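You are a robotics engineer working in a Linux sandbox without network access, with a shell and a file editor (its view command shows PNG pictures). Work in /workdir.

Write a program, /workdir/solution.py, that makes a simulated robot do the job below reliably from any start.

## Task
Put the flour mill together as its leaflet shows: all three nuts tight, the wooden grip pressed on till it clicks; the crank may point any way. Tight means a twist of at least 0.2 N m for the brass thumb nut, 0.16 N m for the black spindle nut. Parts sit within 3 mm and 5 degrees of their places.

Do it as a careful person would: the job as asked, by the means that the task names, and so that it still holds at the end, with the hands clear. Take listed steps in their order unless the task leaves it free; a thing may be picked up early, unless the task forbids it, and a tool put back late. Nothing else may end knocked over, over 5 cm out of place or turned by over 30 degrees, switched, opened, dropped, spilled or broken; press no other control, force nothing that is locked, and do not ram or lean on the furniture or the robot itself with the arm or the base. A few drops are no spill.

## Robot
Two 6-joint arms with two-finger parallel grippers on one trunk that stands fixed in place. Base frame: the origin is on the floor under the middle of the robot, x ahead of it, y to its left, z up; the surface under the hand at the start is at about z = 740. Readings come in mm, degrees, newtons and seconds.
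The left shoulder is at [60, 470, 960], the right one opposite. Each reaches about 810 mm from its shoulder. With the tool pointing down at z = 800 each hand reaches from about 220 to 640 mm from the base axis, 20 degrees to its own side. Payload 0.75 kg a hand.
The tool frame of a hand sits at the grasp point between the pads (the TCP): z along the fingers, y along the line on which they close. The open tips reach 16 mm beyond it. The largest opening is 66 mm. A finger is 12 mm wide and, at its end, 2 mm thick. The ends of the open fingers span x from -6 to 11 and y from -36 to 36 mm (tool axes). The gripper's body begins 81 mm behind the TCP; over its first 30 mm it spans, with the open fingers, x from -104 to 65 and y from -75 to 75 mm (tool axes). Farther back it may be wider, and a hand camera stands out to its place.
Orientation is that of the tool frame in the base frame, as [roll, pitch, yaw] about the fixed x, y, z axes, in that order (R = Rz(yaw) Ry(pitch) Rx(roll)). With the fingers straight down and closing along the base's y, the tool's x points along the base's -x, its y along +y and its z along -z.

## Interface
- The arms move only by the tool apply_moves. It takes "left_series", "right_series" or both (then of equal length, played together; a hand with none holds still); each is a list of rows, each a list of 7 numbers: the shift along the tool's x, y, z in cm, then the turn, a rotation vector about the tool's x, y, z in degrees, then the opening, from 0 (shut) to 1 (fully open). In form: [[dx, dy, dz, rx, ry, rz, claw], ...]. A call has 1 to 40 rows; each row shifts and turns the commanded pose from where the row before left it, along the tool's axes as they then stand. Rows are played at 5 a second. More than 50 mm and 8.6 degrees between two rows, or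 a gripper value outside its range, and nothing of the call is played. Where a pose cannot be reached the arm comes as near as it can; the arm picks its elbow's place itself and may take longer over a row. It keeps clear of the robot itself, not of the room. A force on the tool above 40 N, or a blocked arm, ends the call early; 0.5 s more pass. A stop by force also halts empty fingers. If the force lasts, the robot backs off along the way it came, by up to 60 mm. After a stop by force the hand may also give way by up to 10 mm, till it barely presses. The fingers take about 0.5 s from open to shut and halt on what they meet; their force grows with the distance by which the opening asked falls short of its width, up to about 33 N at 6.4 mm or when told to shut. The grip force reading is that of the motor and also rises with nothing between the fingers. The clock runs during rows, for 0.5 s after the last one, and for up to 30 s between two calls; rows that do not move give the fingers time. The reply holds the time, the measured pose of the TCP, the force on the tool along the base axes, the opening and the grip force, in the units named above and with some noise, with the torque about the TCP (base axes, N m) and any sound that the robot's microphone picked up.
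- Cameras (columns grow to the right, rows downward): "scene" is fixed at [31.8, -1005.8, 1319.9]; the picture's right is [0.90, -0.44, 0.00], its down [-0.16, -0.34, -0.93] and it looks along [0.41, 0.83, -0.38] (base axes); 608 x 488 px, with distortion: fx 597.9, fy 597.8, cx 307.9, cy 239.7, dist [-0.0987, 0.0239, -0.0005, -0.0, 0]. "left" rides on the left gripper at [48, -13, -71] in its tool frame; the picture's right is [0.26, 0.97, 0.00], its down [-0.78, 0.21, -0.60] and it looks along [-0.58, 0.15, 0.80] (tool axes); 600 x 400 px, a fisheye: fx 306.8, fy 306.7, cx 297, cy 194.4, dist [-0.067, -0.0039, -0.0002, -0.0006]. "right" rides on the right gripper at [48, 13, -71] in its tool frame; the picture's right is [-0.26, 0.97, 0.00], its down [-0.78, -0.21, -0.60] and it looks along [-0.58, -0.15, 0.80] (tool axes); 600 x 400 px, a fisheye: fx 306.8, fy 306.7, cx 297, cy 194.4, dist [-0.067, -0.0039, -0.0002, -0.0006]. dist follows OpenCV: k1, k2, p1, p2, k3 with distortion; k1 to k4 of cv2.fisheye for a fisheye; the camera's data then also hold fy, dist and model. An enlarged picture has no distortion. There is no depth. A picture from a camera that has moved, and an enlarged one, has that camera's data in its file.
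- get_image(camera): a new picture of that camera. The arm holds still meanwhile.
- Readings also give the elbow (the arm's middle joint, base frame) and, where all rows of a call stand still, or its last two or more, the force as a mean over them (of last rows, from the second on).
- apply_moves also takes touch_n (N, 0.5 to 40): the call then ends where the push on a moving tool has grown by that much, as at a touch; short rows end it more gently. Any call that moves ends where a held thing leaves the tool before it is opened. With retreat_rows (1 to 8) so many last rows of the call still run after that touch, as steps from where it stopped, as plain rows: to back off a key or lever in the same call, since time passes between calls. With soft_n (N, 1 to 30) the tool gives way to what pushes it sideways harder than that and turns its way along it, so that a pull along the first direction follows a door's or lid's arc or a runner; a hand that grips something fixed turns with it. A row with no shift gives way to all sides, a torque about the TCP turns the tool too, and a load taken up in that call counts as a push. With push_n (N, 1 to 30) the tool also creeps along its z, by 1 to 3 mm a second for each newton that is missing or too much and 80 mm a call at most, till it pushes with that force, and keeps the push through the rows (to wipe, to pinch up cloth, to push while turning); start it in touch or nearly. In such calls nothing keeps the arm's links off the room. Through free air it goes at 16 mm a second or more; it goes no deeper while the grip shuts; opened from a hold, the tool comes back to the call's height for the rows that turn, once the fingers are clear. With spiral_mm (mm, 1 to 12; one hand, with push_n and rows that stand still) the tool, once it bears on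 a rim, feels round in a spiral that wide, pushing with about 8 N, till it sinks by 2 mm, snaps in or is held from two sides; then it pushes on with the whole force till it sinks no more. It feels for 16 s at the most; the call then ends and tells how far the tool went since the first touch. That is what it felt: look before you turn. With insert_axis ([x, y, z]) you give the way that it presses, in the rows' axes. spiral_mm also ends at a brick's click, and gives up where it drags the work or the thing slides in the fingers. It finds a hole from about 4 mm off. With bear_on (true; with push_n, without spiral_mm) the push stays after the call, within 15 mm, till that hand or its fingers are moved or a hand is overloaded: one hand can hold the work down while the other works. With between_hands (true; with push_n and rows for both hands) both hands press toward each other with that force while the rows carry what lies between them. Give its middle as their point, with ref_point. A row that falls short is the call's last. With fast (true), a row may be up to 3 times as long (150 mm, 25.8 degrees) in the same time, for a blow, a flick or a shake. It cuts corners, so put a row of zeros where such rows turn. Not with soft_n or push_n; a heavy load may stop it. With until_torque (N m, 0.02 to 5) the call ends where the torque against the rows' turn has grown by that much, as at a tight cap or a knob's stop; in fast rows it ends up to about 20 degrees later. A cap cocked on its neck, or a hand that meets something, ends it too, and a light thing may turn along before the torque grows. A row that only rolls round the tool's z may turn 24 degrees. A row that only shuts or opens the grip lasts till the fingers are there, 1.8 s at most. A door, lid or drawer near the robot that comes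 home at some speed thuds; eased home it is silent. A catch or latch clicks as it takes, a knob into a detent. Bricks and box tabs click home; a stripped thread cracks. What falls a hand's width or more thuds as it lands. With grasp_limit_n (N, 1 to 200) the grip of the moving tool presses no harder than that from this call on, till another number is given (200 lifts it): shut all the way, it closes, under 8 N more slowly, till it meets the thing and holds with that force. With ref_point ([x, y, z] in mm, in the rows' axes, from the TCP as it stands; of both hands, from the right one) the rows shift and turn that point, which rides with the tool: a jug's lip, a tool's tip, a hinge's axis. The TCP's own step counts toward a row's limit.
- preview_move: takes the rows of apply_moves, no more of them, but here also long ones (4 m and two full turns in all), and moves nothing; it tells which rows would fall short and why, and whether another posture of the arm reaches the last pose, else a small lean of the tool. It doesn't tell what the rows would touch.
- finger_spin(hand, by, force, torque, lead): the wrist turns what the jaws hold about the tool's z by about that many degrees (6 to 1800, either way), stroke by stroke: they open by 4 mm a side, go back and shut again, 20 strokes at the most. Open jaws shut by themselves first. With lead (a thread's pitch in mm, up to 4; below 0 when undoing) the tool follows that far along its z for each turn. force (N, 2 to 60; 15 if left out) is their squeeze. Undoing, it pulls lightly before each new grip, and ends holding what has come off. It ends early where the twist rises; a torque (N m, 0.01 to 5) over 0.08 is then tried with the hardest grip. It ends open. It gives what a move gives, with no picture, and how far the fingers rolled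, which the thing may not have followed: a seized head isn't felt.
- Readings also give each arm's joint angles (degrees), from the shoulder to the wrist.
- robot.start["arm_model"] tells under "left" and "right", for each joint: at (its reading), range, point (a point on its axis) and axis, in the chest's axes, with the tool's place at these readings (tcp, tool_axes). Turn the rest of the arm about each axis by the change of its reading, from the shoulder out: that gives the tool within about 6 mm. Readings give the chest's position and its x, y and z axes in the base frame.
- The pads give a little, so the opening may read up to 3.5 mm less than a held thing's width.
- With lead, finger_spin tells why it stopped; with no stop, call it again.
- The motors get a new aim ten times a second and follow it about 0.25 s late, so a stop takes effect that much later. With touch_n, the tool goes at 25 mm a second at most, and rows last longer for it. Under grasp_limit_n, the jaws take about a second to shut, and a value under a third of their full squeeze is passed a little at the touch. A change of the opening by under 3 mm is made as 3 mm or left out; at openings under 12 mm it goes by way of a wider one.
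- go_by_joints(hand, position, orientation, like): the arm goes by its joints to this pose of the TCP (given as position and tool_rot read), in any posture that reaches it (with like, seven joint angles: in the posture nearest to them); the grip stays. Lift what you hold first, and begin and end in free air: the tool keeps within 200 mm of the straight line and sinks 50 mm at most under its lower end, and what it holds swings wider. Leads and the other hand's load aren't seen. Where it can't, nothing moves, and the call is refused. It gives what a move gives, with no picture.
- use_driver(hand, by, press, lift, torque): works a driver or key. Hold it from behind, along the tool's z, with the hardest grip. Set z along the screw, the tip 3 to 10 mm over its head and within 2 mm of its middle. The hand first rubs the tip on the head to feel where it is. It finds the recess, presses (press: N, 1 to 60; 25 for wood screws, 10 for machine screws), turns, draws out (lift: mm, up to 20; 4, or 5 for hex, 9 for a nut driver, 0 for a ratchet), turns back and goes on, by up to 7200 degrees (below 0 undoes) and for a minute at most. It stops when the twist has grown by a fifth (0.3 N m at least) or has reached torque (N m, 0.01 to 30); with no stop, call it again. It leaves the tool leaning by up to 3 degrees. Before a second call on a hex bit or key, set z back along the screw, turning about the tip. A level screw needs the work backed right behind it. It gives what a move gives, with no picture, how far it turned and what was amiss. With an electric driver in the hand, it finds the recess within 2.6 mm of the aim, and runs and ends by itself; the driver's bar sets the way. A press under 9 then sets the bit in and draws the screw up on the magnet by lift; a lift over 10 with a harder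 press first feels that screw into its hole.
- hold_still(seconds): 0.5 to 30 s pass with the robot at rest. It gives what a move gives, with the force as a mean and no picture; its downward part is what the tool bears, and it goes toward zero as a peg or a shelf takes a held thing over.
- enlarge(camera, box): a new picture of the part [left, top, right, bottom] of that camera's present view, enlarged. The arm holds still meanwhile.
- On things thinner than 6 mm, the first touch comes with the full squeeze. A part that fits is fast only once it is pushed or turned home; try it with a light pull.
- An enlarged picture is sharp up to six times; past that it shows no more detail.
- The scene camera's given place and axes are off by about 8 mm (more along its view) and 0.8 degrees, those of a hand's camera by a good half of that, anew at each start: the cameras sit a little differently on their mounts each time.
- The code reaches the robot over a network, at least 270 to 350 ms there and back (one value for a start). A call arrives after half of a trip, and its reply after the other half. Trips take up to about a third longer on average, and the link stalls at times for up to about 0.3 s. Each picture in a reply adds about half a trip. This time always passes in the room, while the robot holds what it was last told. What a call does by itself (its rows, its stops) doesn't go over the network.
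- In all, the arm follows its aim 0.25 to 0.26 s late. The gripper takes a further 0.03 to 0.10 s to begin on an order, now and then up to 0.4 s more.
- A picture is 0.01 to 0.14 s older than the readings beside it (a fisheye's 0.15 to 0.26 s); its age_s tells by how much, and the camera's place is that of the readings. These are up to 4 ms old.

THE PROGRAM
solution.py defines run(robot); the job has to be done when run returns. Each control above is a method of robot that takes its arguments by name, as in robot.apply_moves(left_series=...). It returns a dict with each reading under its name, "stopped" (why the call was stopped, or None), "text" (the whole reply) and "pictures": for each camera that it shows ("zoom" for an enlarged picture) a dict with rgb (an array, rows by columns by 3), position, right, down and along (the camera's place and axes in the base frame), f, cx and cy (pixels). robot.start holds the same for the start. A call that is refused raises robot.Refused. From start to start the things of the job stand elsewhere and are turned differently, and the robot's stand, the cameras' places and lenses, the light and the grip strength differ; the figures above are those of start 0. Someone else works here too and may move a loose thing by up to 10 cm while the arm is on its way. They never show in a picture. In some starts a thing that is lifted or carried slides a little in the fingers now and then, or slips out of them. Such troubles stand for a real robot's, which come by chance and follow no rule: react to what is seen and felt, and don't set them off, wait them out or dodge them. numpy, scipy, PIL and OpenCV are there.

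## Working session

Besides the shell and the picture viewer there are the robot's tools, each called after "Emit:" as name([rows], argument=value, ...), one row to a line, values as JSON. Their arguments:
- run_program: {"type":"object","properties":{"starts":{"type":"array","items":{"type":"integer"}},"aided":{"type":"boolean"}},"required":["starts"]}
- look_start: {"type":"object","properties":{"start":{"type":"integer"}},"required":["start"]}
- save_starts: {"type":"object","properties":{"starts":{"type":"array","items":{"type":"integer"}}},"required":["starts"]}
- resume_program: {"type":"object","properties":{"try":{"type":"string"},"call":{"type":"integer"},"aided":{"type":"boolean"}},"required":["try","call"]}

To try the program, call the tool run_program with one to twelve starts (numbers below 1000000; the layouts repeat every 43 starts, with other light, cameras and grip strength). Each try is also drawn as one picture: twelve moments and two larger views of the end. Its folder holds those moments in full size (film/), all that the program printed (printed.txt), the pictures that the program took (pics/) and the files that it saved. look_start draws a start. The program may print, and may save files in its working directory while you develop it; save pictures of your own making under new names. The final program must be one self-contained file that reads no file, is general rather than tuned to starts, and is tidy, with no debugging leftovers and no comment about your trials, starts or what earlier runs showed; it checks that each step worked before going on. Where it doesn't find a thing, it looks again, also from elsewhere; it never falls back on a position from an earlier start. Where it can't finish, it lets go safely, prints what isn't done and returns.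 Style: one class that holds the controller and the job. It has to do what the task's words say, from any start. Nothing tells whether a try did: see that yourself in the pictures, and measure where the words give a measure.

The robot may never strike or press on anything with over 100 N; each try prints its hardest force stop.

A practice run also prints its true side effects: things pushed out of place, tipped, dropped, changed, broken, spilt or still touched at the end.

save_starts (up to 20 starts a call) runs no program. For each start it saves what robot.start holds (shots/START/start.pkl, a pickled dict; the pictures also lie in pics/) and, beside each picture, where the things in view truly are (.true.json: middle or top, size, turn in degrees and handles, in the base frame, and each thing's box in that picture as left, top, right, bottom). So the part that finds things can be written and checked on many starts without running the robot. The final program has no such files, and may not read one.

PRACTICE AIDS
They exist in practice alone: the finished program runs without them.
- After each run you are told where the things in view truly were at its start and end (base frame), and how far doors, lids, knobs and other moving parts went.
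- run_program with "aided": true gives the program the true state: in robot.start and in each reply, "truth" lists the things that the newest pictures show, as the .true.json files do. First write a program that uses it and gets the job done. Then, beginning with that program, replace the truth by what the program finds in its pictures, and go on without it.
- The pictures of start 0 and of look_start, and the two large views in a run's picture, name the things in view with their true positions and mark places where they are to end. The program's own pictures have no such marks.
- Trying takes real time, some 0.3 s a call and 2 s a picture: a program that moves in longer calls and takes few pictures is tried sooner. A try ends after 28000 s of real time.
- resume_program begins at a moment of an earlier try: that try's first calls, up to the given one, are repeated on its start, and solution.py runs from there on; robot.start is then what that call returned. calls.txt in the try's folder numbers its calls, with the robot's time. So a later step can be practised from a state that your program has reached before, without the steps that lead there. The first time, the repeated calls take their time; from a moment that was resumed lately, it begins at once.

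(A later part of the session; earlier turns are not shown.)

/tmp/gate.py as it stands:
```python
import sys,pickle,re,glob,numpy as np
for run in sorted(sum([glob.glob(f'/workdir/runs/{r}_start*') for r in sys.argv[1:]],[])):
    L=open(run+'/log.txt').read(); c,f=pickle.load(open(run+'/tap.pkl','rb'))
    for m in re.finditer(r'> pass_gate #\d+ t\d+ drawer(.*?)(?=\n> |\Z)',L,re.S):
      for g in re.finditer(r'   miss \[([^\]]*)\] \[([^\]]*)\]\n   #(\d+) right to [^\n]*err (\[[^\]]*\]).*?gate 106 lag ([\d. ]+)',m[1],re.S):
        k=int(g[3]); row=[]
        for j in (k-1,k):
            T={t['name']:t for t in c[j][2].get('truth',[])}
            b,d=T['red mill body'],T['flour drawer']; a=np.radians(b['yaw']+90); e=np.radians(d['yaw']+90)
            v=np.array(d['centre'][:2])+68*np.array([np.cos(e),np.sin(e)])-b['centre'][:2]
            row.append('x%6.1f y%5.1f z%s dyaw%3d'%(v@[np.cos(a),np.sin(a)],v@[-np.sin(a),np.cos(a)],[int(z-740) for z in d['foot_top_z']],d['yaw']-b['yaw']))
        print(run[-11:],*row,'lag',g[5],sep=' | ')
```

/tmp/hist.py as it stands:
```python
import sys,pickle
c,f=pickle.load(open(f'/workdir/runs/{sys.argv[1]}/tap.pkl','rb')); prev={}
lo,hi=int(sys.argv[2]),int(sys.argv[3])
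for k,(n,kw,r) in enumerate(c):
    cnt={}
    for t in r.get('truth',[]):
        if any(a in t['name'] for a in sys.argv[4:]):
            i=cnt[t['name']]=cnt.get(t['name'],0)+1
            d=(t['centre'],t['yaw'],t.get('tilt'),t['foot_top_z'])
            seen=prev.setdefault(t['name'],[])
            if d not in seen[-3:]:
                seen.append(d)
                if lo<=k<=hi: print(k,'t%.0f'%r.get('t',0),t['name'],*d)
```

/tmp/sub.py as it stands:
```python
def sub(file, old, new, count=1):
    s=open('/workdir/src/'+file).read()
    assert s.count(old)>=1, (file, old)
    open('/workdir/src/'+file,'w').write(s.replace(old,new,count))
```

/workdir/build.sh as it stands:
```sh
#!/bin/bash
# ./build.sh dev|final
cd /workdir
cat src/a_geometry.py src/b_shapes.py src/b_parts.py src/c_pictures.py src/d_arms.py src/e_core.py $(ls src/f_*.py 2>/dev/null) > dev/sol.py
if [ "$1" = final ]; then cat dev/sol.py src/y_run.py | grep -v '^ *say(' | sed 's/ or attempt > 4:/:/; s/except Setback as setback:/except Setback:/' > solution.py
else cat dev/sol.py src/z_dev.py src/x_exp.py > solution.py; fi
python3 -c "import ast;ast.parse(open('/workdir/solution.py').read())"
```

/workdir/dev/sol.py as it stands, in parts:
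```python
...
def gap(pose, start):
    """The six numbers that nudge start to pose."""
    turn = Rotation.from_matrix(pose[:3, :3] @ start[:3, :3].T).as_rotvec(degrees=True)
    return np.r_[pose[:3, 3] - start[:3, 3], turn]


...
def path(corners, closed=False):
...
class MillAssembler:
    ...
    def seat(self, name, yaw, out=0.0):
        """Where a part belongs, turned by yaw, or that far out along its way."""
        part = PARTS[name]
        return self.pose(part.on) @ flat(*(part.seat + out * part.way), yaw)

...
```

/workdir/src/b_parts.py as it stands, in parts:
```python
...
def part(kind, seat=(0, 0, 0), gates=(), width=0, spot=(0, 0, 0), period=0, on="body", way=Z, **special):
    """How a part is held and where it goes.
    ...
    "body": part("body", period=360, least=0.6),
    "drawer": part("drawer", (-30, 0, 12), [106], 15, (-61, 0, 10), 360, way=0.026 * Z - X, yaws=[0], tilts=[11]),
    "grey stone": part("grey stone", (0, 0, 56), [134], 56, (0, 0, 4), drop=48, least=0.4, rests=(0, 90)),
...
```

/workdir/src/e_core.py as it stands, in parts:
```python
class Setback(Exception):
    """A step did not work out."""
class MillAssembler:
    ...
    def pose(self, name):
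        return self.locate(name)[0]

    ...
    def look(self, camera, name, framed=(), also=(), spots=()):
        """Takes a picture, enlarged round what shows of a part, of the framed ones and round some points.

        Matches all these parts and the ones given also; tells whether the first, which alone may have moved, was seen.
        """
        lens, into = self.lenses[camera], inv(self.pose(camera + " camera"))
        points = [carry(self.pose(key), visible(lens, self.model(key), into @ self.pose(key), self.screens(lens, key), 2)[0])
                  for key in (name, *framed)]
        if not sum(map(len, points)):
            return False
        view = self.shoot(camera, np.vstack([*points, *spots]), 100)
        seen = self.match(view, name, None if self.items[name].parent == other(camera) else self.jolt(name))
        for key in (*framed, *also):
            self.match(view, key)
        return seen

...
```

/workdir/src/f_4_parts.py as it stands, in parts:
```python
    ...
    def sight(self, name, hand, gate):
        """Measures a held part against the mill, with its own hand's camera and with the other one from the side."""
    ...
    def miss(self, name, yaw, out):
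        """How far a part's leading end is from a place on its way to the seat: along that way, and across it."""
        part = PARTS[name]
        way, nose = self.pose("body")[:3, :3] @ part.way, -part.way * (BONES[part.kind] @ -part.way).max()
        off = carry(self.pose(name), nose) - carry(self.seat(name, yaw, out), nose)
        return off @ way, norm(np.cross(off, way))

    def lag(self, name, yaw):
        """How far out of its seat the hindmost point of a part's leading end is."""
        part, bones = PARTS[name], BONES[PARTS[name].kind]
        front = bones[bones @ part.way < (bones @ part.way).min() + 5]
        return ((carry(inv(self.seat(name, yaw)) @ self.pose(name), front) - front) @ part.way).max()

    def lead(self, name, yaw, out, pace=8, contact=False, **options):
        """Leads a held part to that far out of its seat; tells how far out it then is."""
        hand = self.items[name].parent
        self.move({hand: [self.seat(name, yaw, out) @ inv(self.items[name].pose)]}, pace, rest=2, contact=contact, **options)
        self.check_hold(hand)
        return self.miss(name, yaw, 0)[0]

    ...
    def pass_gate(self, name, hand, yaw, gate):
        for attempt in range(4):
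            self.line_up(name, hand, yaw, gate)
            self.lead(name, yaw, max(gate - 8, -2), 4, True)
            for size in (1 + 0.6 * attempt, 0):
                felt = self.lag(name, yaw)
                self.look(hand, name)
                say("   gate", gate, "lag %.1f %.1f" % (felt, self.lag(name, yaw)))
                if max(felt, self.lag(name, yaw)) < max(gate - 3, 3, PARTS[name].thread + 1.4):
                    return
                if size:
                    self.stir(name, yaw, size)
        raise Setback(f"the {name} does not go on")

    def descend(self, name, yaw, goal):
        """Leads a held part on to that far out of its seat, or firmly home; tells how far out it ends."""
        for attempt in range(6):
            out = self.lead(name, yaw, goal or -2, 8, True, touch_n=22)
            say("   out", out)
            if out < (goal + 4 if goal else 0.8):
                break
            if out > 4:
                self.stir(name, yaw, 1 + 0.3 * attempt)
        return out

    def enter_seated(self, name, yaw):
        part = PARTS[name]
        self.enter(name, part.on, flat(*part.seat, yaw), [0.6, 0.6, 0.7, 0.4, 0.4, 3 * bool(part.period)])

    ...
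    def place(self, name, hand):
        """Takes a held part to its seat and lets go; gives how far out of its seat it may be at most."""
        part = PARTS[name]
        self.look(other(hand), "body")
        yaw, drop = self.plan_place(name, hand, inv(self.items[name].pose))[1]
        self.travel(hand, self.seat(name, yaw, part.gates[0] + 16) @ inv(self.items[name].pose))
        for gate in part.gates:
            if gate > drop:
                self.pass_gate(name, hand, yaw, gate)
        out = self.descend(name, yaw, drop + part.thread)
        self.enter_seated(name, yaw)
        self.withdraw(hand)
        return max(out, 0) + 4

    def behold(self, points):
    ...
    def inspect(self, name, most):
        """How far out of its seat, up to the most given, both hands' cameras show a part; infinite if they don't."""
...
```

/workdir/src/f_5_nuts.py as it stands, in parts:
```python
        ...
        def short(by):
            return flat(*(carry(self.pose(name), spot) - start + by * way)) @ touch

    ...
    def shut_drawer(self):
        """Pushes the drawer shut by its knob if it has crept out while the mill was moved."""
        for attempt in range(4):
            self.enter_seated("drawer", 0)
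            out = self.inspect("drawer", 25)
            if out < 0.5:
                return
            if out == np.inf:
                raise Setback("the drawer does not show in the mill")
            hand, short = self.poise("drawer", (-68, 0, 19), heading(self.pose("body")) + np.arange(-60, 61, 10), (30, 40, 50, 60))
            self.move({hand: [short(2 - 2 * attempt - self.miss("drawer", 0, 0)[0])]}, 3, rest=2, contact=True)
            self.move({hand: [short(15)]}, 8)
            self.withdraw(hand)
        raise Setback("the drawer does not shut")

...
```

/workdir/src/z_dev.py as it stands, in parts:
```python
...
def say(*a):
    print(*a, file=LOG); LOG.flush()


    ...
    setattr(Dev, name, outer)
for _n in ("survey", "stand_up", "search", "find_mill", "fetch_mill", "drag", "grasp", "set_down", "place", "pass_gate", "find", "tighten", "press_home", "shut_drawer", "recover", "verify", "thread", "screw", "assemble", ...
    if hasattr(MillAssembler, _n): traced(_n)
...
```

View /tmp/a.png

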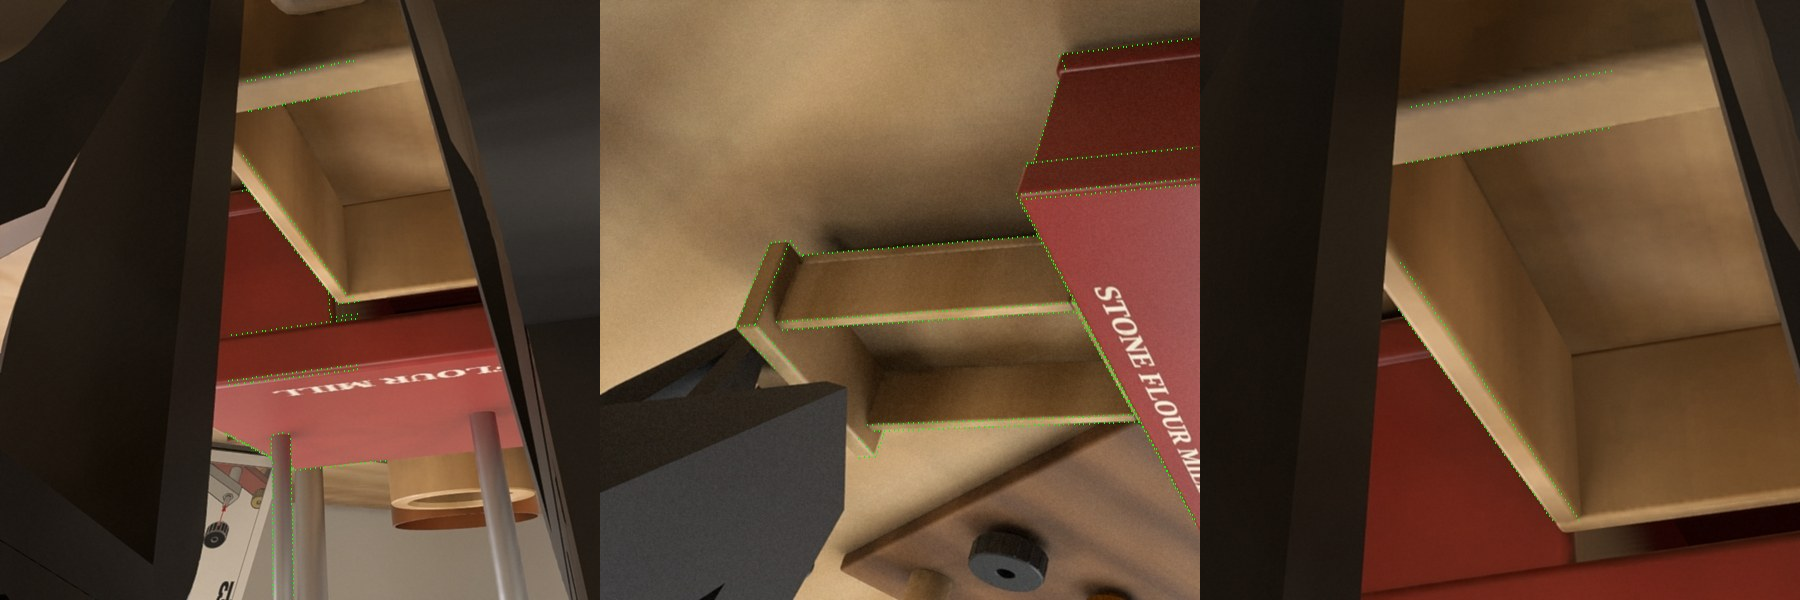

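```bash
cd /workdir && sed -i "s#for run in sorted(\(.*\)):#import os\nfor run in [r for r in sorted(\1) if os.path.exists(r+'/tap.pkl')]:#" /tmp/gate.py && timeout 200 python3 /tmp/gate.py 039 042 043
```

```text
/039_start0 | x -69.8 y -1.8 z[12, 48] dyaw -1 | x -59.9 y -0.1 z[12, 48] dyaw  0 | lag | 98.6
/039_start3 | x -71.1 y  0.0 z[12, 48] dyaw  0 | x -59.9 y -0.1 z[13, 49] dyaw  0 | lag | 98.3
/039_start4 | x -68.9 y -0.3 z[12, 48] dyaw  0 | x -59.1 y  0.4 z[12, 47] dyaw  0 | lag | 97.9
/039_start5 | x -68.5 y  1.1 z[13, 49] dyaw  0 | x -58.2 y  0.9 z[14, 50] dyaw  0 | lag | 96.6
/039_start6 | x -69.8 y -0.9 z[12, 47] dyaw  0 | x -68.1 y  0.0 z[4, 42] dyaw  0 | lag | 105.7
042_start10 | x -70.2 y -2.1 z[12, 48] dyaw  0 | x -67.1 y -1.6 z[10, 46] dyaw  0 | lag | 101.6
042_start10 | x -71.5 y  0.7 z[11, 48] dyaw  0 | x -60.4 y  0.8 z[13, 49] dyaw  0 | lag | 98.3
042_start11 | x -68.9 y -0.3 z[13, 48] dyaw  0 | x -66.7 y -1.4 z[8, 46] dyaw -1 | lag | 109.2
042_start11 | x -69.8 y -0.8 z[11, 47] dyaw  0 | x -67.1 y -2.8 z[8, 46] dyaw -1 | lag | 107.4
042_start11 | x -68.0 y  0.2 z[12, 48] dyaw  0 | x -66.2 y  2.3 z[9, 46] dyaw  1 | lag | 104.6
042_start11 | x -68.6 y  0.9 z[12, 47] dyaw  0 | x -58.7 y -0.5 z[12, 47] dyaw  0 | lag | 97.5
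042_start12 | x -70.6 y  1.2 z[11, 47] dyaw  0 | x -68.0 y  0.3 z[7, 42] dyaw  0 | lag | 106.5
/042_start7 | x -69.8 y -0.9 z[13, 49] dyaw  0 | x -66.6 y -3.8 z[11, 47] dyaw -1 | lag | 105.0
/042_start8 | x -68.9 y -0.3 z[14, 49] dyaw  0 | x -59.5 y -1.0 z[13, 48] dyaw  0 | lag | 97.9
/042_start9 | x -69.8 y  0.9 z[12, 47] dyaw  1 | x -57.7 y  1.0 z[13, 48] dyaw  1 | lag | 95.9
043_start13 | x -69.4 y -0.6 z[15, 50] dyaw  1 | x -60.9 y -0.6 z[14, 49] dyaw  0 | lag | 99.5 99.5
043_start14 | x -70.2 y  0.3 z[13, 49] dyaw  0 | x -66.2 y -2.2 z[11, 46] dyaw -1 | lag | 105.3 99.4
043_start14 | x -68.9 y -1.3 z[14, 49] dyaw -1 | x -66.6 y -1.3 z[10, 46] dyaw -1 | lag | 105.3 99.1
043_start14 | x -68.9 y -0.1 z[14, 50] dyaw  0 | x -66.6 y -1.3 z[11, 46] dyaw -1 | lag | 105.3 102.1
043_start15 | x -69.7 y -3.2 z[14, 50] dyaw  0 | x -62.2 y -0.2 z[13, 49] dyaw  0 | lag | 100.7 100.3
043_start16 | x -69.3 y  0.7 z[14, 50] dyaw  0 | x -60.4 y  0.8 z[14, 49] dyaw  0 | lag | 98.7 98.9
043_start17 | x -69.8 y  0.2 z[13, 49] dyaw  1 | x -67.1 y -2.9 z[10, 47] dyaw -1 | lag | 105.1 99.3
043_start17 | x -69.5 y -2.1 z[12, 48] dyaw  0 | x -68.2 y -2.5 z[9, 44] dyaw  0 | lag | 106.3 98.8
043_start17 | x -69.7 y  0.1 z[15, 50] dyaw  0 | x -67.8 y -1.1 z[11, 51] dyaw  0 | lag | 105.0 102.6
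043_start18 | x -71.5 y  0.7 z[12, 48] dyaw  0 | x -66.6 y -3.6 z[11, 47] dyaw -1 | lag | 104.2 104.8
043_start18 | x -70.6 y  1.2 z[14, 50] dyaw  0 | x -59.9 y -0.1 z[13, 49] dyaw  0 | lag | 97.0 97.5
```

```bash
cd /workdir && awk '/#174 right/{f=1} f&&/> find #/{exit} f' runs/043_start17/log.txt | grep -v "body  *ok" | cut -c1-150 | head -70; python3 /tmp/hist.py 043_start17 179 260 "drawer" "mill body" | cut -c1-90 | awk 'NR%2==0' | head -24
```

```text
   #174 right to [367. -44. 786.] err [ 0.7 -5.4 -2.  -0.4  0.2  0.1] F [ -9. -16.   3.] w 14.8 strain [ 0.3  0.3 -1.   0.1  0.4 -0.1]
   out 2.524977889836634
   #175 right to [367. -44. 786.] err [ 2.4 -2.9 -0.4 -0.6  0.2  0.1] F [ -8. -16.   3.] w 14.8 strain [ 0.6  0.1 -0.6  0.3 -0.3  0.2]
   out -0.42547423144435964
   #176 right to [369. -47. 786.] err [ 0.1 -0.   0.2 -0.1  0.1 -0. ] F [-4. -8.  4.] w 14.8
   #177 squeeze {'right': 22} [(21.8, 0.2)]
   #178 right to [369. -47. 966.] err [-1.3  0.1 -2.6 -0.4  0.   0. ] F [ 2.  2. -4.] w 21.8
   #179 squeeze {'right': 66} [(66.1, 0.0)]
   #180 right to [ 276. -106.  979.] err [-0.3  1.   3.7  0.4 -0.4 -0.1] F [ 4.  6. -0.] w 66.1
> inspect #180 t441 drawer 4
   inspect drawer [0.47 0.52 0.64 0.68]
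   v088 left  drawer        ok  0.73 n  49 u0.6 [-0.6  0.2 -0.7  1.2 -0.4 -1.2] 0.1s
   v089 right drawer        ok  0.53 n 223 u4.7 [ 4.1 -1.2  0.1  4.8 -3.4  0.1] 0.1s
   seat drawer [-1.22 -3.52 -0.45] lean 7.1 yaw -1.0
note the drawer is not in its place
> stand_up #182 t441 drawer
   plan drawer right cost 15.4 tilt 18 swing 5 place 11.3 [0 0] 0.0s
> grasp #182 t441 drawer 15.440425502895216 right
   #183 right to [375. -45. 863.] err [ 1.6 -0.9 -3.2 -0.3  0.2  0.1] F [1. 0. 2.] w 66.1
   #183 left  to [265. 171. 979.] err [ 1.2 -0.7 -4.3  0.6 -0.1 -0.2] F [-0.  3.  1.] w 65.8
   v090 right drawer        ok  0.56 n 376 u2.4 [-2.4 -0.3  0.9  0.3 -0.2 -0.4] 0.2s
   #185 right to [373. -45. 813.] err [ 0.5 -0.9 -0.2 -0.4 -0.2 -0.1] F [0. 0. 3.] w 66.1
   v091 right drawer        ok  0.59 n 373 u2.1 [ 1.9  0.6  0.5 -0.   0.   0.1] 0.2s
   #187 squeeze {'right': 22} [(22.4, 0.1)]
   #188 right to [374. -45. 771.] err [ 0.5  1.6  3.1 -0.  -0.3  0.1] F [-5. -4.  3.] w 22.4
   #189 right to [374. -45. 771.] err [ 0.5 -0.3 -2.2  0.3  0.2  0. ] F [0. 2. 2.] w 22.4
   #190 right to [374. -45. 771.] err [-0.6 -1.6 -2.6 -0.3  0.4 -0.1] F [ 5.  7. -5.] w 22.4
   #191 squeeze {'right': 0} [(15.1, 32.7)]
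   #192 right to [ 311. -150.  772.] err [ 1.   3.2  1.6  0.3 -0.   0.1] F [ 4.  5. -6.] w 14.8
   v092 right drawer        ok  0.96 n 191 u4.9 [ 0.4 -1.7 -2.8 -5.4  4.2  1.2] 0.3s
> place #193 t463 drawer right
   #195 right to [ 309. -147.  775.] err [ 0.2 -0.1  0.5 -0.2 -0.1 -0.2] F [2. 0. 2.] w 14.8
> pass_gate #195 t469 drawer right 106
   v094 right drawer        ok  0.93 n  89 u1.4 [ 0.4  0.1 -0.1  0.1  0.   0. ] 0.1s
   v095 left  drawer        ok  0.90 n 527 u6.6 [-4.8 -4.2  1.1 -0.9 -0.5 -0.6] 0.2s
   #198 right to [ 318. -136.  773.] err [ 0.7  0.3  0.1 -0.1 -0.1  0.3] F [-4. -4.  2.] w 14.8
   v096 right drawer        ok  0.95 n  89 u1.0 [ 0.1  0.  -0.   0.1  0.1  0. ] 0.1s
   v097 left  drawer        ok  0.90 n 465 u1.8 [ 0.2 -0.4  0.1 -0.2 -0.2 -0. ] 0.1s
   #201 right to [ 319. -134.  773.] err [ 0.3 -1.4  0.2  0.  -0.1  0. ] F [-3. -4.  2.] w 14.8
   #202 right to [ 319. -134.  773.] err [-0.4  0.4 -1.2  0.   0.1 -0.3] F [-3. -4.  2.] w 14.8
   #203 right to [ 319. -134.  773.] err [-0.9 -0.4 -1.  -0.3  0.3  0.5] F [ 1.  3. -4.] w 14.8
   #204 right to [ 319. -134.  773.] err [ 1.3  1.   1.4  0.3 -0.2 -0.5] F [ 4.  5. -5.] w 14.8
   #205 right to [ 319. -134.  773.] err [-0.2  1.5  1.1  0.  -0.3 -0.2] F [ 2.  1. -3.] w 14.8
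   #206 right to [ 319. -134.  773.] err [ 0.3  0.6  0.8  0.2 -0.1  0.2] F [1. 1. 1.] w 14.8
   miss [-0.74  1.6 ] [ 0.08  0.84  1.12  0.25 -0.11  0.24]
   #207 right to [ 324. -125.  773.] err [-2.6 -6.  -2.7 -1.1  0.7  0.4] F [ -8. -11.   2.] w 14.8 strain [ 0.2  0.  -0.5  0.2 -0.9  0.4]
   v098 right drawer        JLT 0.87 n 153 u1.7 [ 3.8  3.9  2.6  5.  -0.8  1.4] 0.4s
   gate 106 lag 105.0 102.6
   #209 right to [ 318. -128.  776.] err [ 0.2 -1.9 -0.8 -0.4 -0.1 -0.1] F [-3. -4. -0.] w 14.8
   #210 right to [ 321. -124.  775.] err [-1.7 -4.9 -3.  -1.   0.6  0.9] F [-5. -7. -2.] w 14.8 strain [ 0.1  0.  -0.  -0.4 -0.6  1.6]
   v099 right drawer        JLT 0.88 n 176 u2.0 [ 5.2  8.1  3.9  8.3 -2.7  4.1] 0.5s
   gate 106 lag 100.7 98.1
   #212 apply_moves stopped in row 19 (right hand): the force on the tool changed by as much as was asked; the commanded pose now lies on the row's li
   #212 right to [361. -42. 780.] err [ 15.9 -22.8  -6.9  -0.1   0.2  -7.5] F [ 6.  8. -1.] w 15.1 strain [0. 0. 0. 0. 0. 0.]
   out 12.319956138908875
   #213 right to [354. -54. 780.] err [ 16.5 -16.1  -1.8  -0.6   0.4  -5.5] F [11.  5. -5.] w 15.4
   #214 right to [357. -50. 780.] err [ 4.5 -6.4  2.9  0.  -0.2 -2.2] F [ 6. -4.  3.] w 17.6 strain [ 0.7  0.  -0.8  0.3  0.  -1.7]
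   #215 apply_moves stopped in row 4 (right hand): the force on the tool changed by as much as was asked; the commanded pose now lies on the row's lin
   #215 right to [361. -42. 780.] err [  5.1 -18.3  -0.9  -0.6   0.5  -2.8] F [ 6.  5. -1.] w 16.2 strain [0. 0. 0. 0. 0. 0.]
   out 12.325483992768312
   #216 right to [354. -54. 780.] err [ 9.6 -8.1 -0.  -0.3 -0.  -2.4] F [ 8.  4. -4.] w 16.2
   #217 apply_moves stopped in row 5 (right hand): the held thing left the tool; the commanded pose is now the measured one stopped in row 5 (right ha
   #217 right to [357. -50. 780.] err [-19.6  13.5   4.    0.4  -0.3   1.5] F [-1. -2. -1.] w 0.0 strain [0. 0. 0. 0. 0. 0.]
! Setback in place the drawer slipped out
note the drawer slipped out
   #218 right to [337. -36. 784.] err [0.  0.1 0.1 0.1 0.1 0. ] F [-2. -3.  1.] w 0.0
   #219 squeeze {'right': 7.0} [(5.9, 0.0)]
   #220 right to [338. -36. 824.] err [-1.9 -1.7 -4.2 -0.5  0.4  0.2] F [ 1.  2. -4.] w 5.9
   #221 squeeze {'right': 66} [(65.5, 0.0)]
> recover #221 t520 drawer
191 t459 red mill body [422.0, 37.0, 835.0] -31.0 0 [740.0, 930.0]
192 t463 flour drawer [343.0, -97.0, 773.0] -31.0 0 [755.0, 791.0]
198 t472 flour drawer [351.0, -84.0, 771.0] -30.0 0 [754.0, 789.0]
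201 t475 flour drawer [351.0, -83.0, 771.0] -31.0 0 [754.0, 789.0]
203 t479 flour drawer [350.0, -82.0, 770.0] -30.0 1 [752.0, 788.0]
205 t482 flour drawer [351.0, -81.0, 773.0] -31.0 0 [755.0, 790.0]
207 t486 flour drawer [353.0, -80.0, 771.0] -31.0 2 [751.0, 791.0]
210 t493 flour drawer [350.0, -79.0, 773.0] -31.0 3 [752.0, 794.0]
212 t499 flour drawer [419.0, -23.0, 771.0] -44.0 2 [751.0, 791.0]
214 t507 flour drawer [413.0, -20.0, 777.0] -55.0 7 [751.0, 803.0]
216 t510 flour drawer [415.0, -21.0, 775.0] -51.0 5 [751.0, 799.0]
```

```bash
cd /workdir && for r in 043_start14 043_start13 043_start16; do echo == $r; awk '/checkpoint body/{f=1} f&&/> fetch_mill/{exit} f' runs/$r/log.txt | grep -A30 "gate 106" | grep -E "gate 106|  out |seat |strain|JLT" | cut -c1-150 | head -34; done
```

```text
== 043_start14
   gate 106 lag 105.3 99.4
   #115 right to [ 308. -163.  785.] err [-0.3  0.   0.3  0.   0.1  0.2] F [-3. -2. -3.] w 15.0 strain [ 0.   0.   0.   0.  -0.1  0.1]
   gate 106 lag 94.0 91.9
   #117 right to [350. -80. 784.] err [ 0.3 -4.1 -0.1  0.1 -0.3  0.1] F [ -9. -15.   4.] w 15.0 strain [ 0.3  0.5 -1.1  0.2  0.7  0.4]
   out 1.3529275797904001
   #118 right to [350. -80. 784.] err [ 2.4 -0.1  2.1 -0.2 -0.1  0.2] F [ -8. -15.   4.] w 15.0 strain [ 0.5  0.5 -0.6  0.4  0.1  0.5]
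   out -2.9435833077642437
   seat drawer [-4.68  0.04 -0.07] lean 0.6 yaw -1.0
   gate 106 lag 105.3 99.1
   #149 right to [ 308. -164.  783.] err [-0.9  0.7  0.5 -0.2 -0.2 -0.3] F [-2. -3. -3.] w 15.0 strain [-0.4  0.   0.   0.8 -0.1 -1.3]
   gate 106 lag 93.3 97.1
   #151 right to [354. -78. 779.] err [-0.2 -2.   0.1  0.   0.3  0.2] F [-11. -15.   5.] w 15.0 strain [-0.1  0.1 -0.2  0.4 -0.2 -0.3]
   out -0.10609208766335
   seat drawer [-2.81 -0.02 -0.01] lean 0.6 yaw 0.5
   gate 106 lag 105.3 102.1
   #185 right to [ 307. -165.  780.] err [ 0.8 -0.7 -0.4  0.2  0.1  0.2] F [-1. -1. -3.] w 15.0 strain [ 0.1  0.  -0.1 -0.6  0.2  1. ]
   gate 106 lag 97.2 96.2
   #187 right to [352. -78. 778.] err [-0.9 -3.6 -0.3 -0.3 -0.2 -0.2] F [ -9. -13.   5.] w 15.0 strain [ 0.1  0.4 -0.9  0.   0.5  0.4]
   out 1.6703304520388345
   #188 right to [352. -78. 778.] err [ 0.5 -1.6  1.1 -0.4  0.2  0.7] F [-12. -17.   9.] w 15.0 strain [ 0.3  0.5 -0.8 -0.1 -0.2  1.4]
   out -0.6484458036484179
   seat drawer [-0.32 -0.12 -2.9 ] lean 0.2 yaw -0.0
== 043_start13
   gate 106 lag 99.5 99.5
   #113 right to [355. -74. 778.] err [-0.5 -3.2  0.5 -0.1 -0.  -0.4] F [-11. -17.   8.] w 15.0 strain [ 0.2  0.6 -1.2  0.   0.6 -0.2]
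   out 1.1009363693109875
   #114 right to [355. -74. 778.] err [ 0.8 -1.5  2.  -0.3  0.2 -0.2] F [-12. -18.  14.] w 15.0 strain [ 0.4  0.8 -1.1  0.1 -0.1 -0.3]
   out -0.8460279414318042
   seat drawer [ 1.04 -1.64 -1.5 ] lean 0.7 yaw 0.0
== 043_start16
   gate 106 lag 98.7 98.9
   #109 right to [357. -73. 779.] err [-0.8 -2.8  1.2 -0.3  0.3 -0.1] F [-11. -15.   6.] w 14.9 strain [ 0.1  0.4 -0.6  0.2 -0.1  0. ]
   out 1.0241225989912572
   #110 right to [357. -73. 779.] err [ 1.1 -1.2  1.2 -0.1 -0.2 -0.2] F [-11. -16.  11.] w 14.9 strain [ 0.1  0.6 -0.7  0.7 -0.1 -0.5]
   out -1.4226085715026613
   seat drawer [ 1.06 -1.78 -1.6 ] lean 0.5 yaw 0.0
```

```bash
cd /workdir && cat > /tmp/e6.py <<'E'
import sys; sys.path.insert(0,'/tmp')
from sub import sub
sub('b_parts.py','way=0.026 * Z - X, yaws=[0], tilts=[11])','way=0.026 * Z - X, yaws=[0], tilts=[11], near=15)')
sub('f_4_parts.py','''    def descend(self, name, yaw, goal):''','''    def feed(self, name, hand, yaw, gate):
        """Feeds a part level into a sharp-edged mouth. The steps are short and all one way, so that no joint turns back."""
        for attempt in range(10):
            for out in (11, 8):
                self.lead(name, yaw, gate + out)
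                self.sight(name, hand, gate)
            for out in (5.5, 3, 0.5):
                self.lead(name, yaw, gate + out)
            say("   miss", np.round(self.miss(name, yaw, gate), 2), gap(self.pose(name), self.seat(name, yaw, gate + 2)).round(2))
            if self.miss(name, yaw, gate)[1] < 1 + 0.2 * attempt and all(
                    self.lead(name, yaw, gate - depth) < gate - depth + 2.5 + 0.1 * depth for depth in (2, 4.5, 7, 10)):
                return
            say("   gate", gate, "lag %.1f" % self.lag(name, yaw))
        raise Setback(f"the {name} does not go in")

    def descend(self, name, yaw, goal):''')
sub('f_4_parts.py','''            if gate > drop:
                self.pass_gate(name, hand, yaw, gate)
''','''            if gate > drop:
                (self.feed if name == "drawer" else self.pass_gate)(name, hand, yaw, gate)
''')
sub('f_4_parts.py','return max(out, 0) + 4\n','return max(out, 0) + 1.5 + part.near\n')
sub('f_5_nuts.py','''        for attempt in range(4):
            self.enter_seated("drawer", 0)
            out = self.inspect("drawer", 25)
            if out < 0.5:
''','''        for attempt in range(3):
            self.enter_seated("drawer", 0)
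            out = self.inspect("drawer", 30)
            if out < 1.5:
''')
sub('f_5_nuts.py','short(2 - 2 * attempt - self.miss','short(2 - attempt - self.miss')
sub('e_core.py','for key in (*framed, *also):','for key in dict.fromkeys([*framed, *also]):')
sub('z_dev.py','"pass_gate", "find"','"pass_gate", "feed", "find"')
E
python3 /tmp/e6.py; ./build.sh dev; grep -B14 "^! Setback in place the crank slid" runs/043_start13/log.txt runs/042_start12/log.txt -h | cut -c1-140; grep -B9 -m1 "^! Setback in .* slid" runs/042_start8/log.txt runs/042_start9/log.txt -h | cut -c1-140
```

```text
   v334 left  crank         ok  0.84 n 220 u2.7 [-0.8  0.3  0.6 -0.4  0.1  0.1] 0.2s
   v334 left  body          REJ 0.09 n  54 u0.7 [-0.  -0.1  0.2 -0.  -0.  -0. ] 0.1s
   v334 left  grey stone    hidden
   v334 left  bush          hidden
   v334 left  shaft         REJ -0.05 n 214 u1.6 [ 0.4  0.   0.3 -0.  -0.  -0.5] 0.1s
   v334 left  beige stone   hidden
   v334 left  casing        hidden
   v334 left  hopper        REJ 0.16 n 174 u1.0 [-0.2  0.1 -0.2  0.   0.  -0. ] 0.1s
   v334 left  pillar 1      hidden
   v334 left  pillar 2      hidden
   v334 left  bridge        REJ 0.06 n 129 u1.1 [-0.  -0.2  0.2 -0.  -0.  -0. ] 0.1s
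   v334 left  thumb nut 1   REJ 0.01 n 138 u1.7 [ 0.3 -0.2  0.3 -0.  -0.   0. ] 0.1s
   v334 left  thumb nut 2   REJ -0.00 n  56 u4.4 [ 0.1 -0.6  1.2 -0.1 -0.1 -0. ] 0.1s
! Setback in pass_gate the crank slid in the fingers
! Setback in place the crank slid in the fingers
--
   v289 left  crank         ok  0.74 n 278 u1.9 [-0.2 -0.1  0.3  0.2 -0.  -0. ] 0.2s
   v289 left  body          REJ 0.74 n  18 u3.4 [ 0.4 -0.5  0.1 -0.   0.   0. ] 0.0s
   v289 left  grey stone    hidden
   v289 left  bush          hidden
   v289 left  shaft         ok  0.73 n 167 u2.5 [ 0.2  0.1 -0.3  0.   0.  -0.4] 0.1s
   v289 left  beige stone   hidden
   v289 left  casing        hidden
   v289 left  hopper        ok  0.88 n 364 u1.6 [-0.1  0.2  0.1 -0.  -0.   0. ] 0.1s
   v289 left  pillar 1      hidden
   v289 left  pillar 2      hidden
   v289 left  bridge        ok  0.80 n 201 u1.8 [-0.1 -0.   0.1 -0.   0.  -0. ] 0.1s
   v289 left  thumb nut 1   ok  0.68 n 118 u1.1 [ 0.1 -0.  -0.   0.  -0.  -0. ] 0.0s
   v289 left  thumb nut 2   ok  0.67 n  61 u1.1 [ 0.   0.  -0.1 -0.   0.   0. ] 0.0s
! Setback in pass_gate the crank slid in the fingers
! Setback in place the crank slid in the fingers
   v300 left  casing        hidden
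   v300 left  hopper        ok  0.84 n  37 u1.0 [-0.1  0.1 -0.2  0.   0.   0. ] 0.0s
   v300 left  pillar 1      hidden
   v300 left  pillar 2      hidden
   v300 left  bridge        hidden
   v300 left  thumb nut 1   hidden
   v300 left  thumb nut 2   hidden
   v300 left  crank         ok  0.85 n 256 u5.5 [-0.6  0.2  0.4 -0.1 -0.1 -0.3] 0.1s
   v300 left  spindle nut   ok  0.71 n 114 u5.0 [-0.4 -0.5  0.2 -0.2 -0.1  0. ] 0.0s
! Setback in pass_gate the grip slid in the fingers
--
   v137 left  bush          hidden
   v137 left  shaft         ok  0.47 n  16 u1.6 [-0.3  0.7  0.4 -0.  -0.   0. ] 0.1s
   v137 left  beige stone   ok  0.90 n  27 u3.1 [-0.2 -0.2 -0.3 -0.3  0.3 -0.3] 0.0s
   v138 right casing        ok  0.83 n 573 u4.7 [-1.   0.2 -0.8 -0.2  0.4  6.2] 0.2s
   v138 right body          ok  0.82 n 333 u5.3 [ 0.3 -0.5  0.4  0.1 -0.1 -0.2] 0.1s
   v138 right grey stone    ok  0.61 n 181 u1.8 [ 0.1 -0.1  0.1 -0.   0.   0. ] 0.1s
   v138 right bush          hidden
   v138 right shaft         ok  0.71 n 222 u1.3 [-0.  -0.   0.1 -0.   0.   0. ] 0.1s
   v138 right beige stone   REJ 0.46 n 173 u1.8 [ 0.1  0.1  0.1 -0.1 -0.   0. ] 0.1s
! Setback in pass_gate the casing slid in the fingers
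```

```bash
cd /workdir && awk '/checkpoint pillar 1/{f=1} f&&/> place/{exit} f' runs/043_start15/log.txt | cut -c1-200 | sed 's/np.float64//g' | head -40;  awk '/checkpoint thumb nut 2/{f=1} f&&/> place/{exit} f' runs/043_start15/log.txt | cut -c1-200 | sed 's/np.float64//g' | grep -A12 "> grasp" | head -24; python3 /tmp/hist.py 043_start15 0 760 "crank" | grep -v "board\|grip"| head
```

```text
checkpoint pillar 1 call 384
> stand_up #384 t846 pillar 2
   plan pillar 2 right cost 29.4 tilt 45 swing -3 place 13.4 [350  24] 3.0s
> grasp #384 t846 pillar 2 29.380346452939506 right
   #385 right to [ 702. -177.  892.] err [ -2.6  -3.3 -14.4  -1.4   1.1  -0.2] F [-8. -3.  1.] w 65.8
   #385 left  to [177. 164. 979.] err [ 0.2  0.7 -0.3 -0.2  0.3  0.3] F [ 0. -5. -1.] w 65.8
   v168 right pillar 2      REJ 0.13 n 314 u0.8 [ 3.1 -4.2 -1.8  0.   0.  -0. ] 0.5s
! Setback in grasp the pillar 2 is not where it was
note the pillar 2 is not where it was
> recover #386 t858 pillar 2
> find #386 t858 pillar 2
> search #386 t858
   #387 right to [ 521. -208.  990.] err [ 0.3  1.4 -0.4 -0.  -0.3 -0.2] F [-0.  0. -4.] w 65.8
   #387 left  to [177. 164. 979.] err [ 0.1  0.9 -0.5 -0.2  0.3  0.3] F [-0.  1.  1.] w 65.8
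   v169 right body          ok  0.84 n 875 u2.0 [-0.  -1.2 -1.4 -0.1  0.1  0.1] 0.3s
   guesses [('pillar', (0.72), 2, 488.0, -234.0, 764.0), ('pillar', (0.71), 1, 676.0, -282.0, 748.0), ('pillar', (0.51), 91, 589.0, -161.0, 774.0), ('pillar', (
   guesses [('pillar', (0.72), 2, 488.0, -234.0, 764.0), ('pillar', (0.71), 1, 676.0, -282.0, 748.0), ('pillar', (0.51), 91, 589.0, -161.0, 774.0), ('pillar', (
> search #393 t863 340
   guesses []
> stand_up #393 t863 pillar 2
   plan pillar 2 right cost 12.3 tilt 2 swing -1 place 12.3 [40 12] 5.4s
> grasp #393 t863 pillar 2 12.292463729396582 right
   #394 right to [ 489. -231.  921.] err [-0.3 -0.2 -2.2  0.1  0.3  0.3] F [11.  6. -0.] w 65.8
   #394 left  to [177. 164. 979.] err [ 0.2  0.8 -3.1  0.4  0.3  0. ] F [-2.  2. -1.] w 65.8
   v175 right pillar 2      JLT 0.72 n 234 u3.8 [ 0.1 -3.8 -8.   3.3 -8.9 -0. ] 0.5s
   #396 right to [ 476. -240.  863.] err [ 1.3  0.6  1.6 -0.1 -0.2 -0.1] F [ 9.  5. -1.] w 65.8
   v176 right pillar 2      REJ 0.20 n 343 u1.5 [-0.4 -0.  -0.6  0.2 -0.4  0. ] 0.5s
! Setback in grasp the pillar 2 is not where it was
note the pillar 2 is not where it was
> recover #397 t882 pillar 2
> find #397 t882 pillar 2
> search #397 t882
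   #398 right to [ 304. -284.  990.] err [-0.1 -0.1  2.4  0.6 -0.9 -0.1] F [6. 4. 1.] w 65.8
   #398 left  to [177. 164. 979.] err [ 0.2  0.6  3.5 -0.3 -0.6 -0.4] F [ 1. -1. -4.] w 65.8
   v177 right body          ok  0.76 n 263 u1.3 [ 0.  -1.  -1.  -0.1 -0.  -0. ] 0.4s
   guesses [('pillar', (0.94), 2, 679.0, -281.0, 748.0), ('pillar', (0.8), 7, 671.0, -281.0, 748.0), ('pillar', (0.76), 89, 600.0, -309.0, 757.0), ('pillar', (0
   guesses [('pillar', (0.94), 2, 679.0, -281.0, 748.0), ('pillar', (0.8), 7, 671.0, -281.0, 748.0), ('pillar', (0.76), 89, 600.0, -309.0, 757.0), ('pillar', (0
   guesses [('pillar', (0.94), 2, 679.0, -281.0, 748.0), ('pillar', (0.8), 7, 671.0, -281.0, 748.0), ('pillar', (0.76), 89, 600.0, -309.0, 757.0), ('pillar', (0
> search #403 t887 340
   guesses []
> grasp #765 t1584 crank 2.9867383619876 right
   #766 right to [ 560. -267.  853.] err [-0.5 -1.  -5.1 -0.9  0.4  0.3] F [-2. -1.  3.] w 66.0
   #766 left  to [179. 162. 979.] err [ 0.2 -1.2 -5.4  0.7  0.3 -0. ] F [0. 3. 0.] w 66.0
   v268 right crank         REJ 0.12 n 442 u2.6 [-1.1 19.4  4.5  0.   0.  -0.4] 0.7s
! Setback in grasp the crank is not where it was
note the crank is not where it was
> recover #767 t1596 crank
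> find #767 t1596 crank
> search #767 t1596
   #768 right to [ 374. -276.  990.] err [-0.2  1.5  2.3  0.2 -0.7  0.2] F [7. 4. 0.] w 66.0
   #768 left  to [179. 162. 979.] err [-0.5  0.1 -1.9  0.6  0.2 -0.3] F [ 1. -4. -1.] w 66.0
   v269 right body          ok  0.78 n 472 u1.7 [-0.1  0.6 -0.9 -0.1 -0.1  0. ] 0.2s
   guesses [('crank', (0.91), 1, 563.0, -158.0, 751.0), ('crank', (0.51), 0, 563.0, -230.0, 753.0)]
--
> grasp #774 t1610 crank 2.83991972164716 right
   #775 right to [ 562. -181.  858.] err [-1.8  0.7 -6.6 -0.8  0.2  0.1] F [2. 1. 3.] w 66.0
   #775 left  to [179. 162. 978.] err [ 0.8 -0.   0.7 -0.3 -0.   0.5] F [ 0. -1. -1.] w 66.0
   v274 right crank         ok  0.97 n 495 u0.4 [-1.9  1.  -0.8  0.2  0.   0.7] 0.5s
   #777 right to [ 561. -180.  807.] err [0.5 0.6 1.4 0.  0.2 0.2] F [2. 2. 2.] w 66.0
   v275 right crank         ok  0.97 n 505 u0.8 [ 0.1 -0.2  0.2  0.1  0.3 -0. ] 0.3s
   #779 squeeze {'right': 45} [(45.0, 0.1)]
   #780 right to [ 561. -180.  768.] err [-0.1  0.5  1.2 -0.  -0.1 -0.2] F [2. 2. 2.] w 45.0
   #781 squeeze {'right': 0} [(22.1, 33.4)]
   #782 right to [ 561. -179.  794.] err [-1.4 -1.6 -6.8 -0.2  0.7  0.1] F [ 8.  5. -5.] w 22.1
0 t0 mill crank [553.0, -278.0, 765.0] -89.0 0 [750.0, 780.0]
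612 t1306 mill crank [558.0, -193.0, 765.0] -89.0 0 [750.0, 780.0]
```

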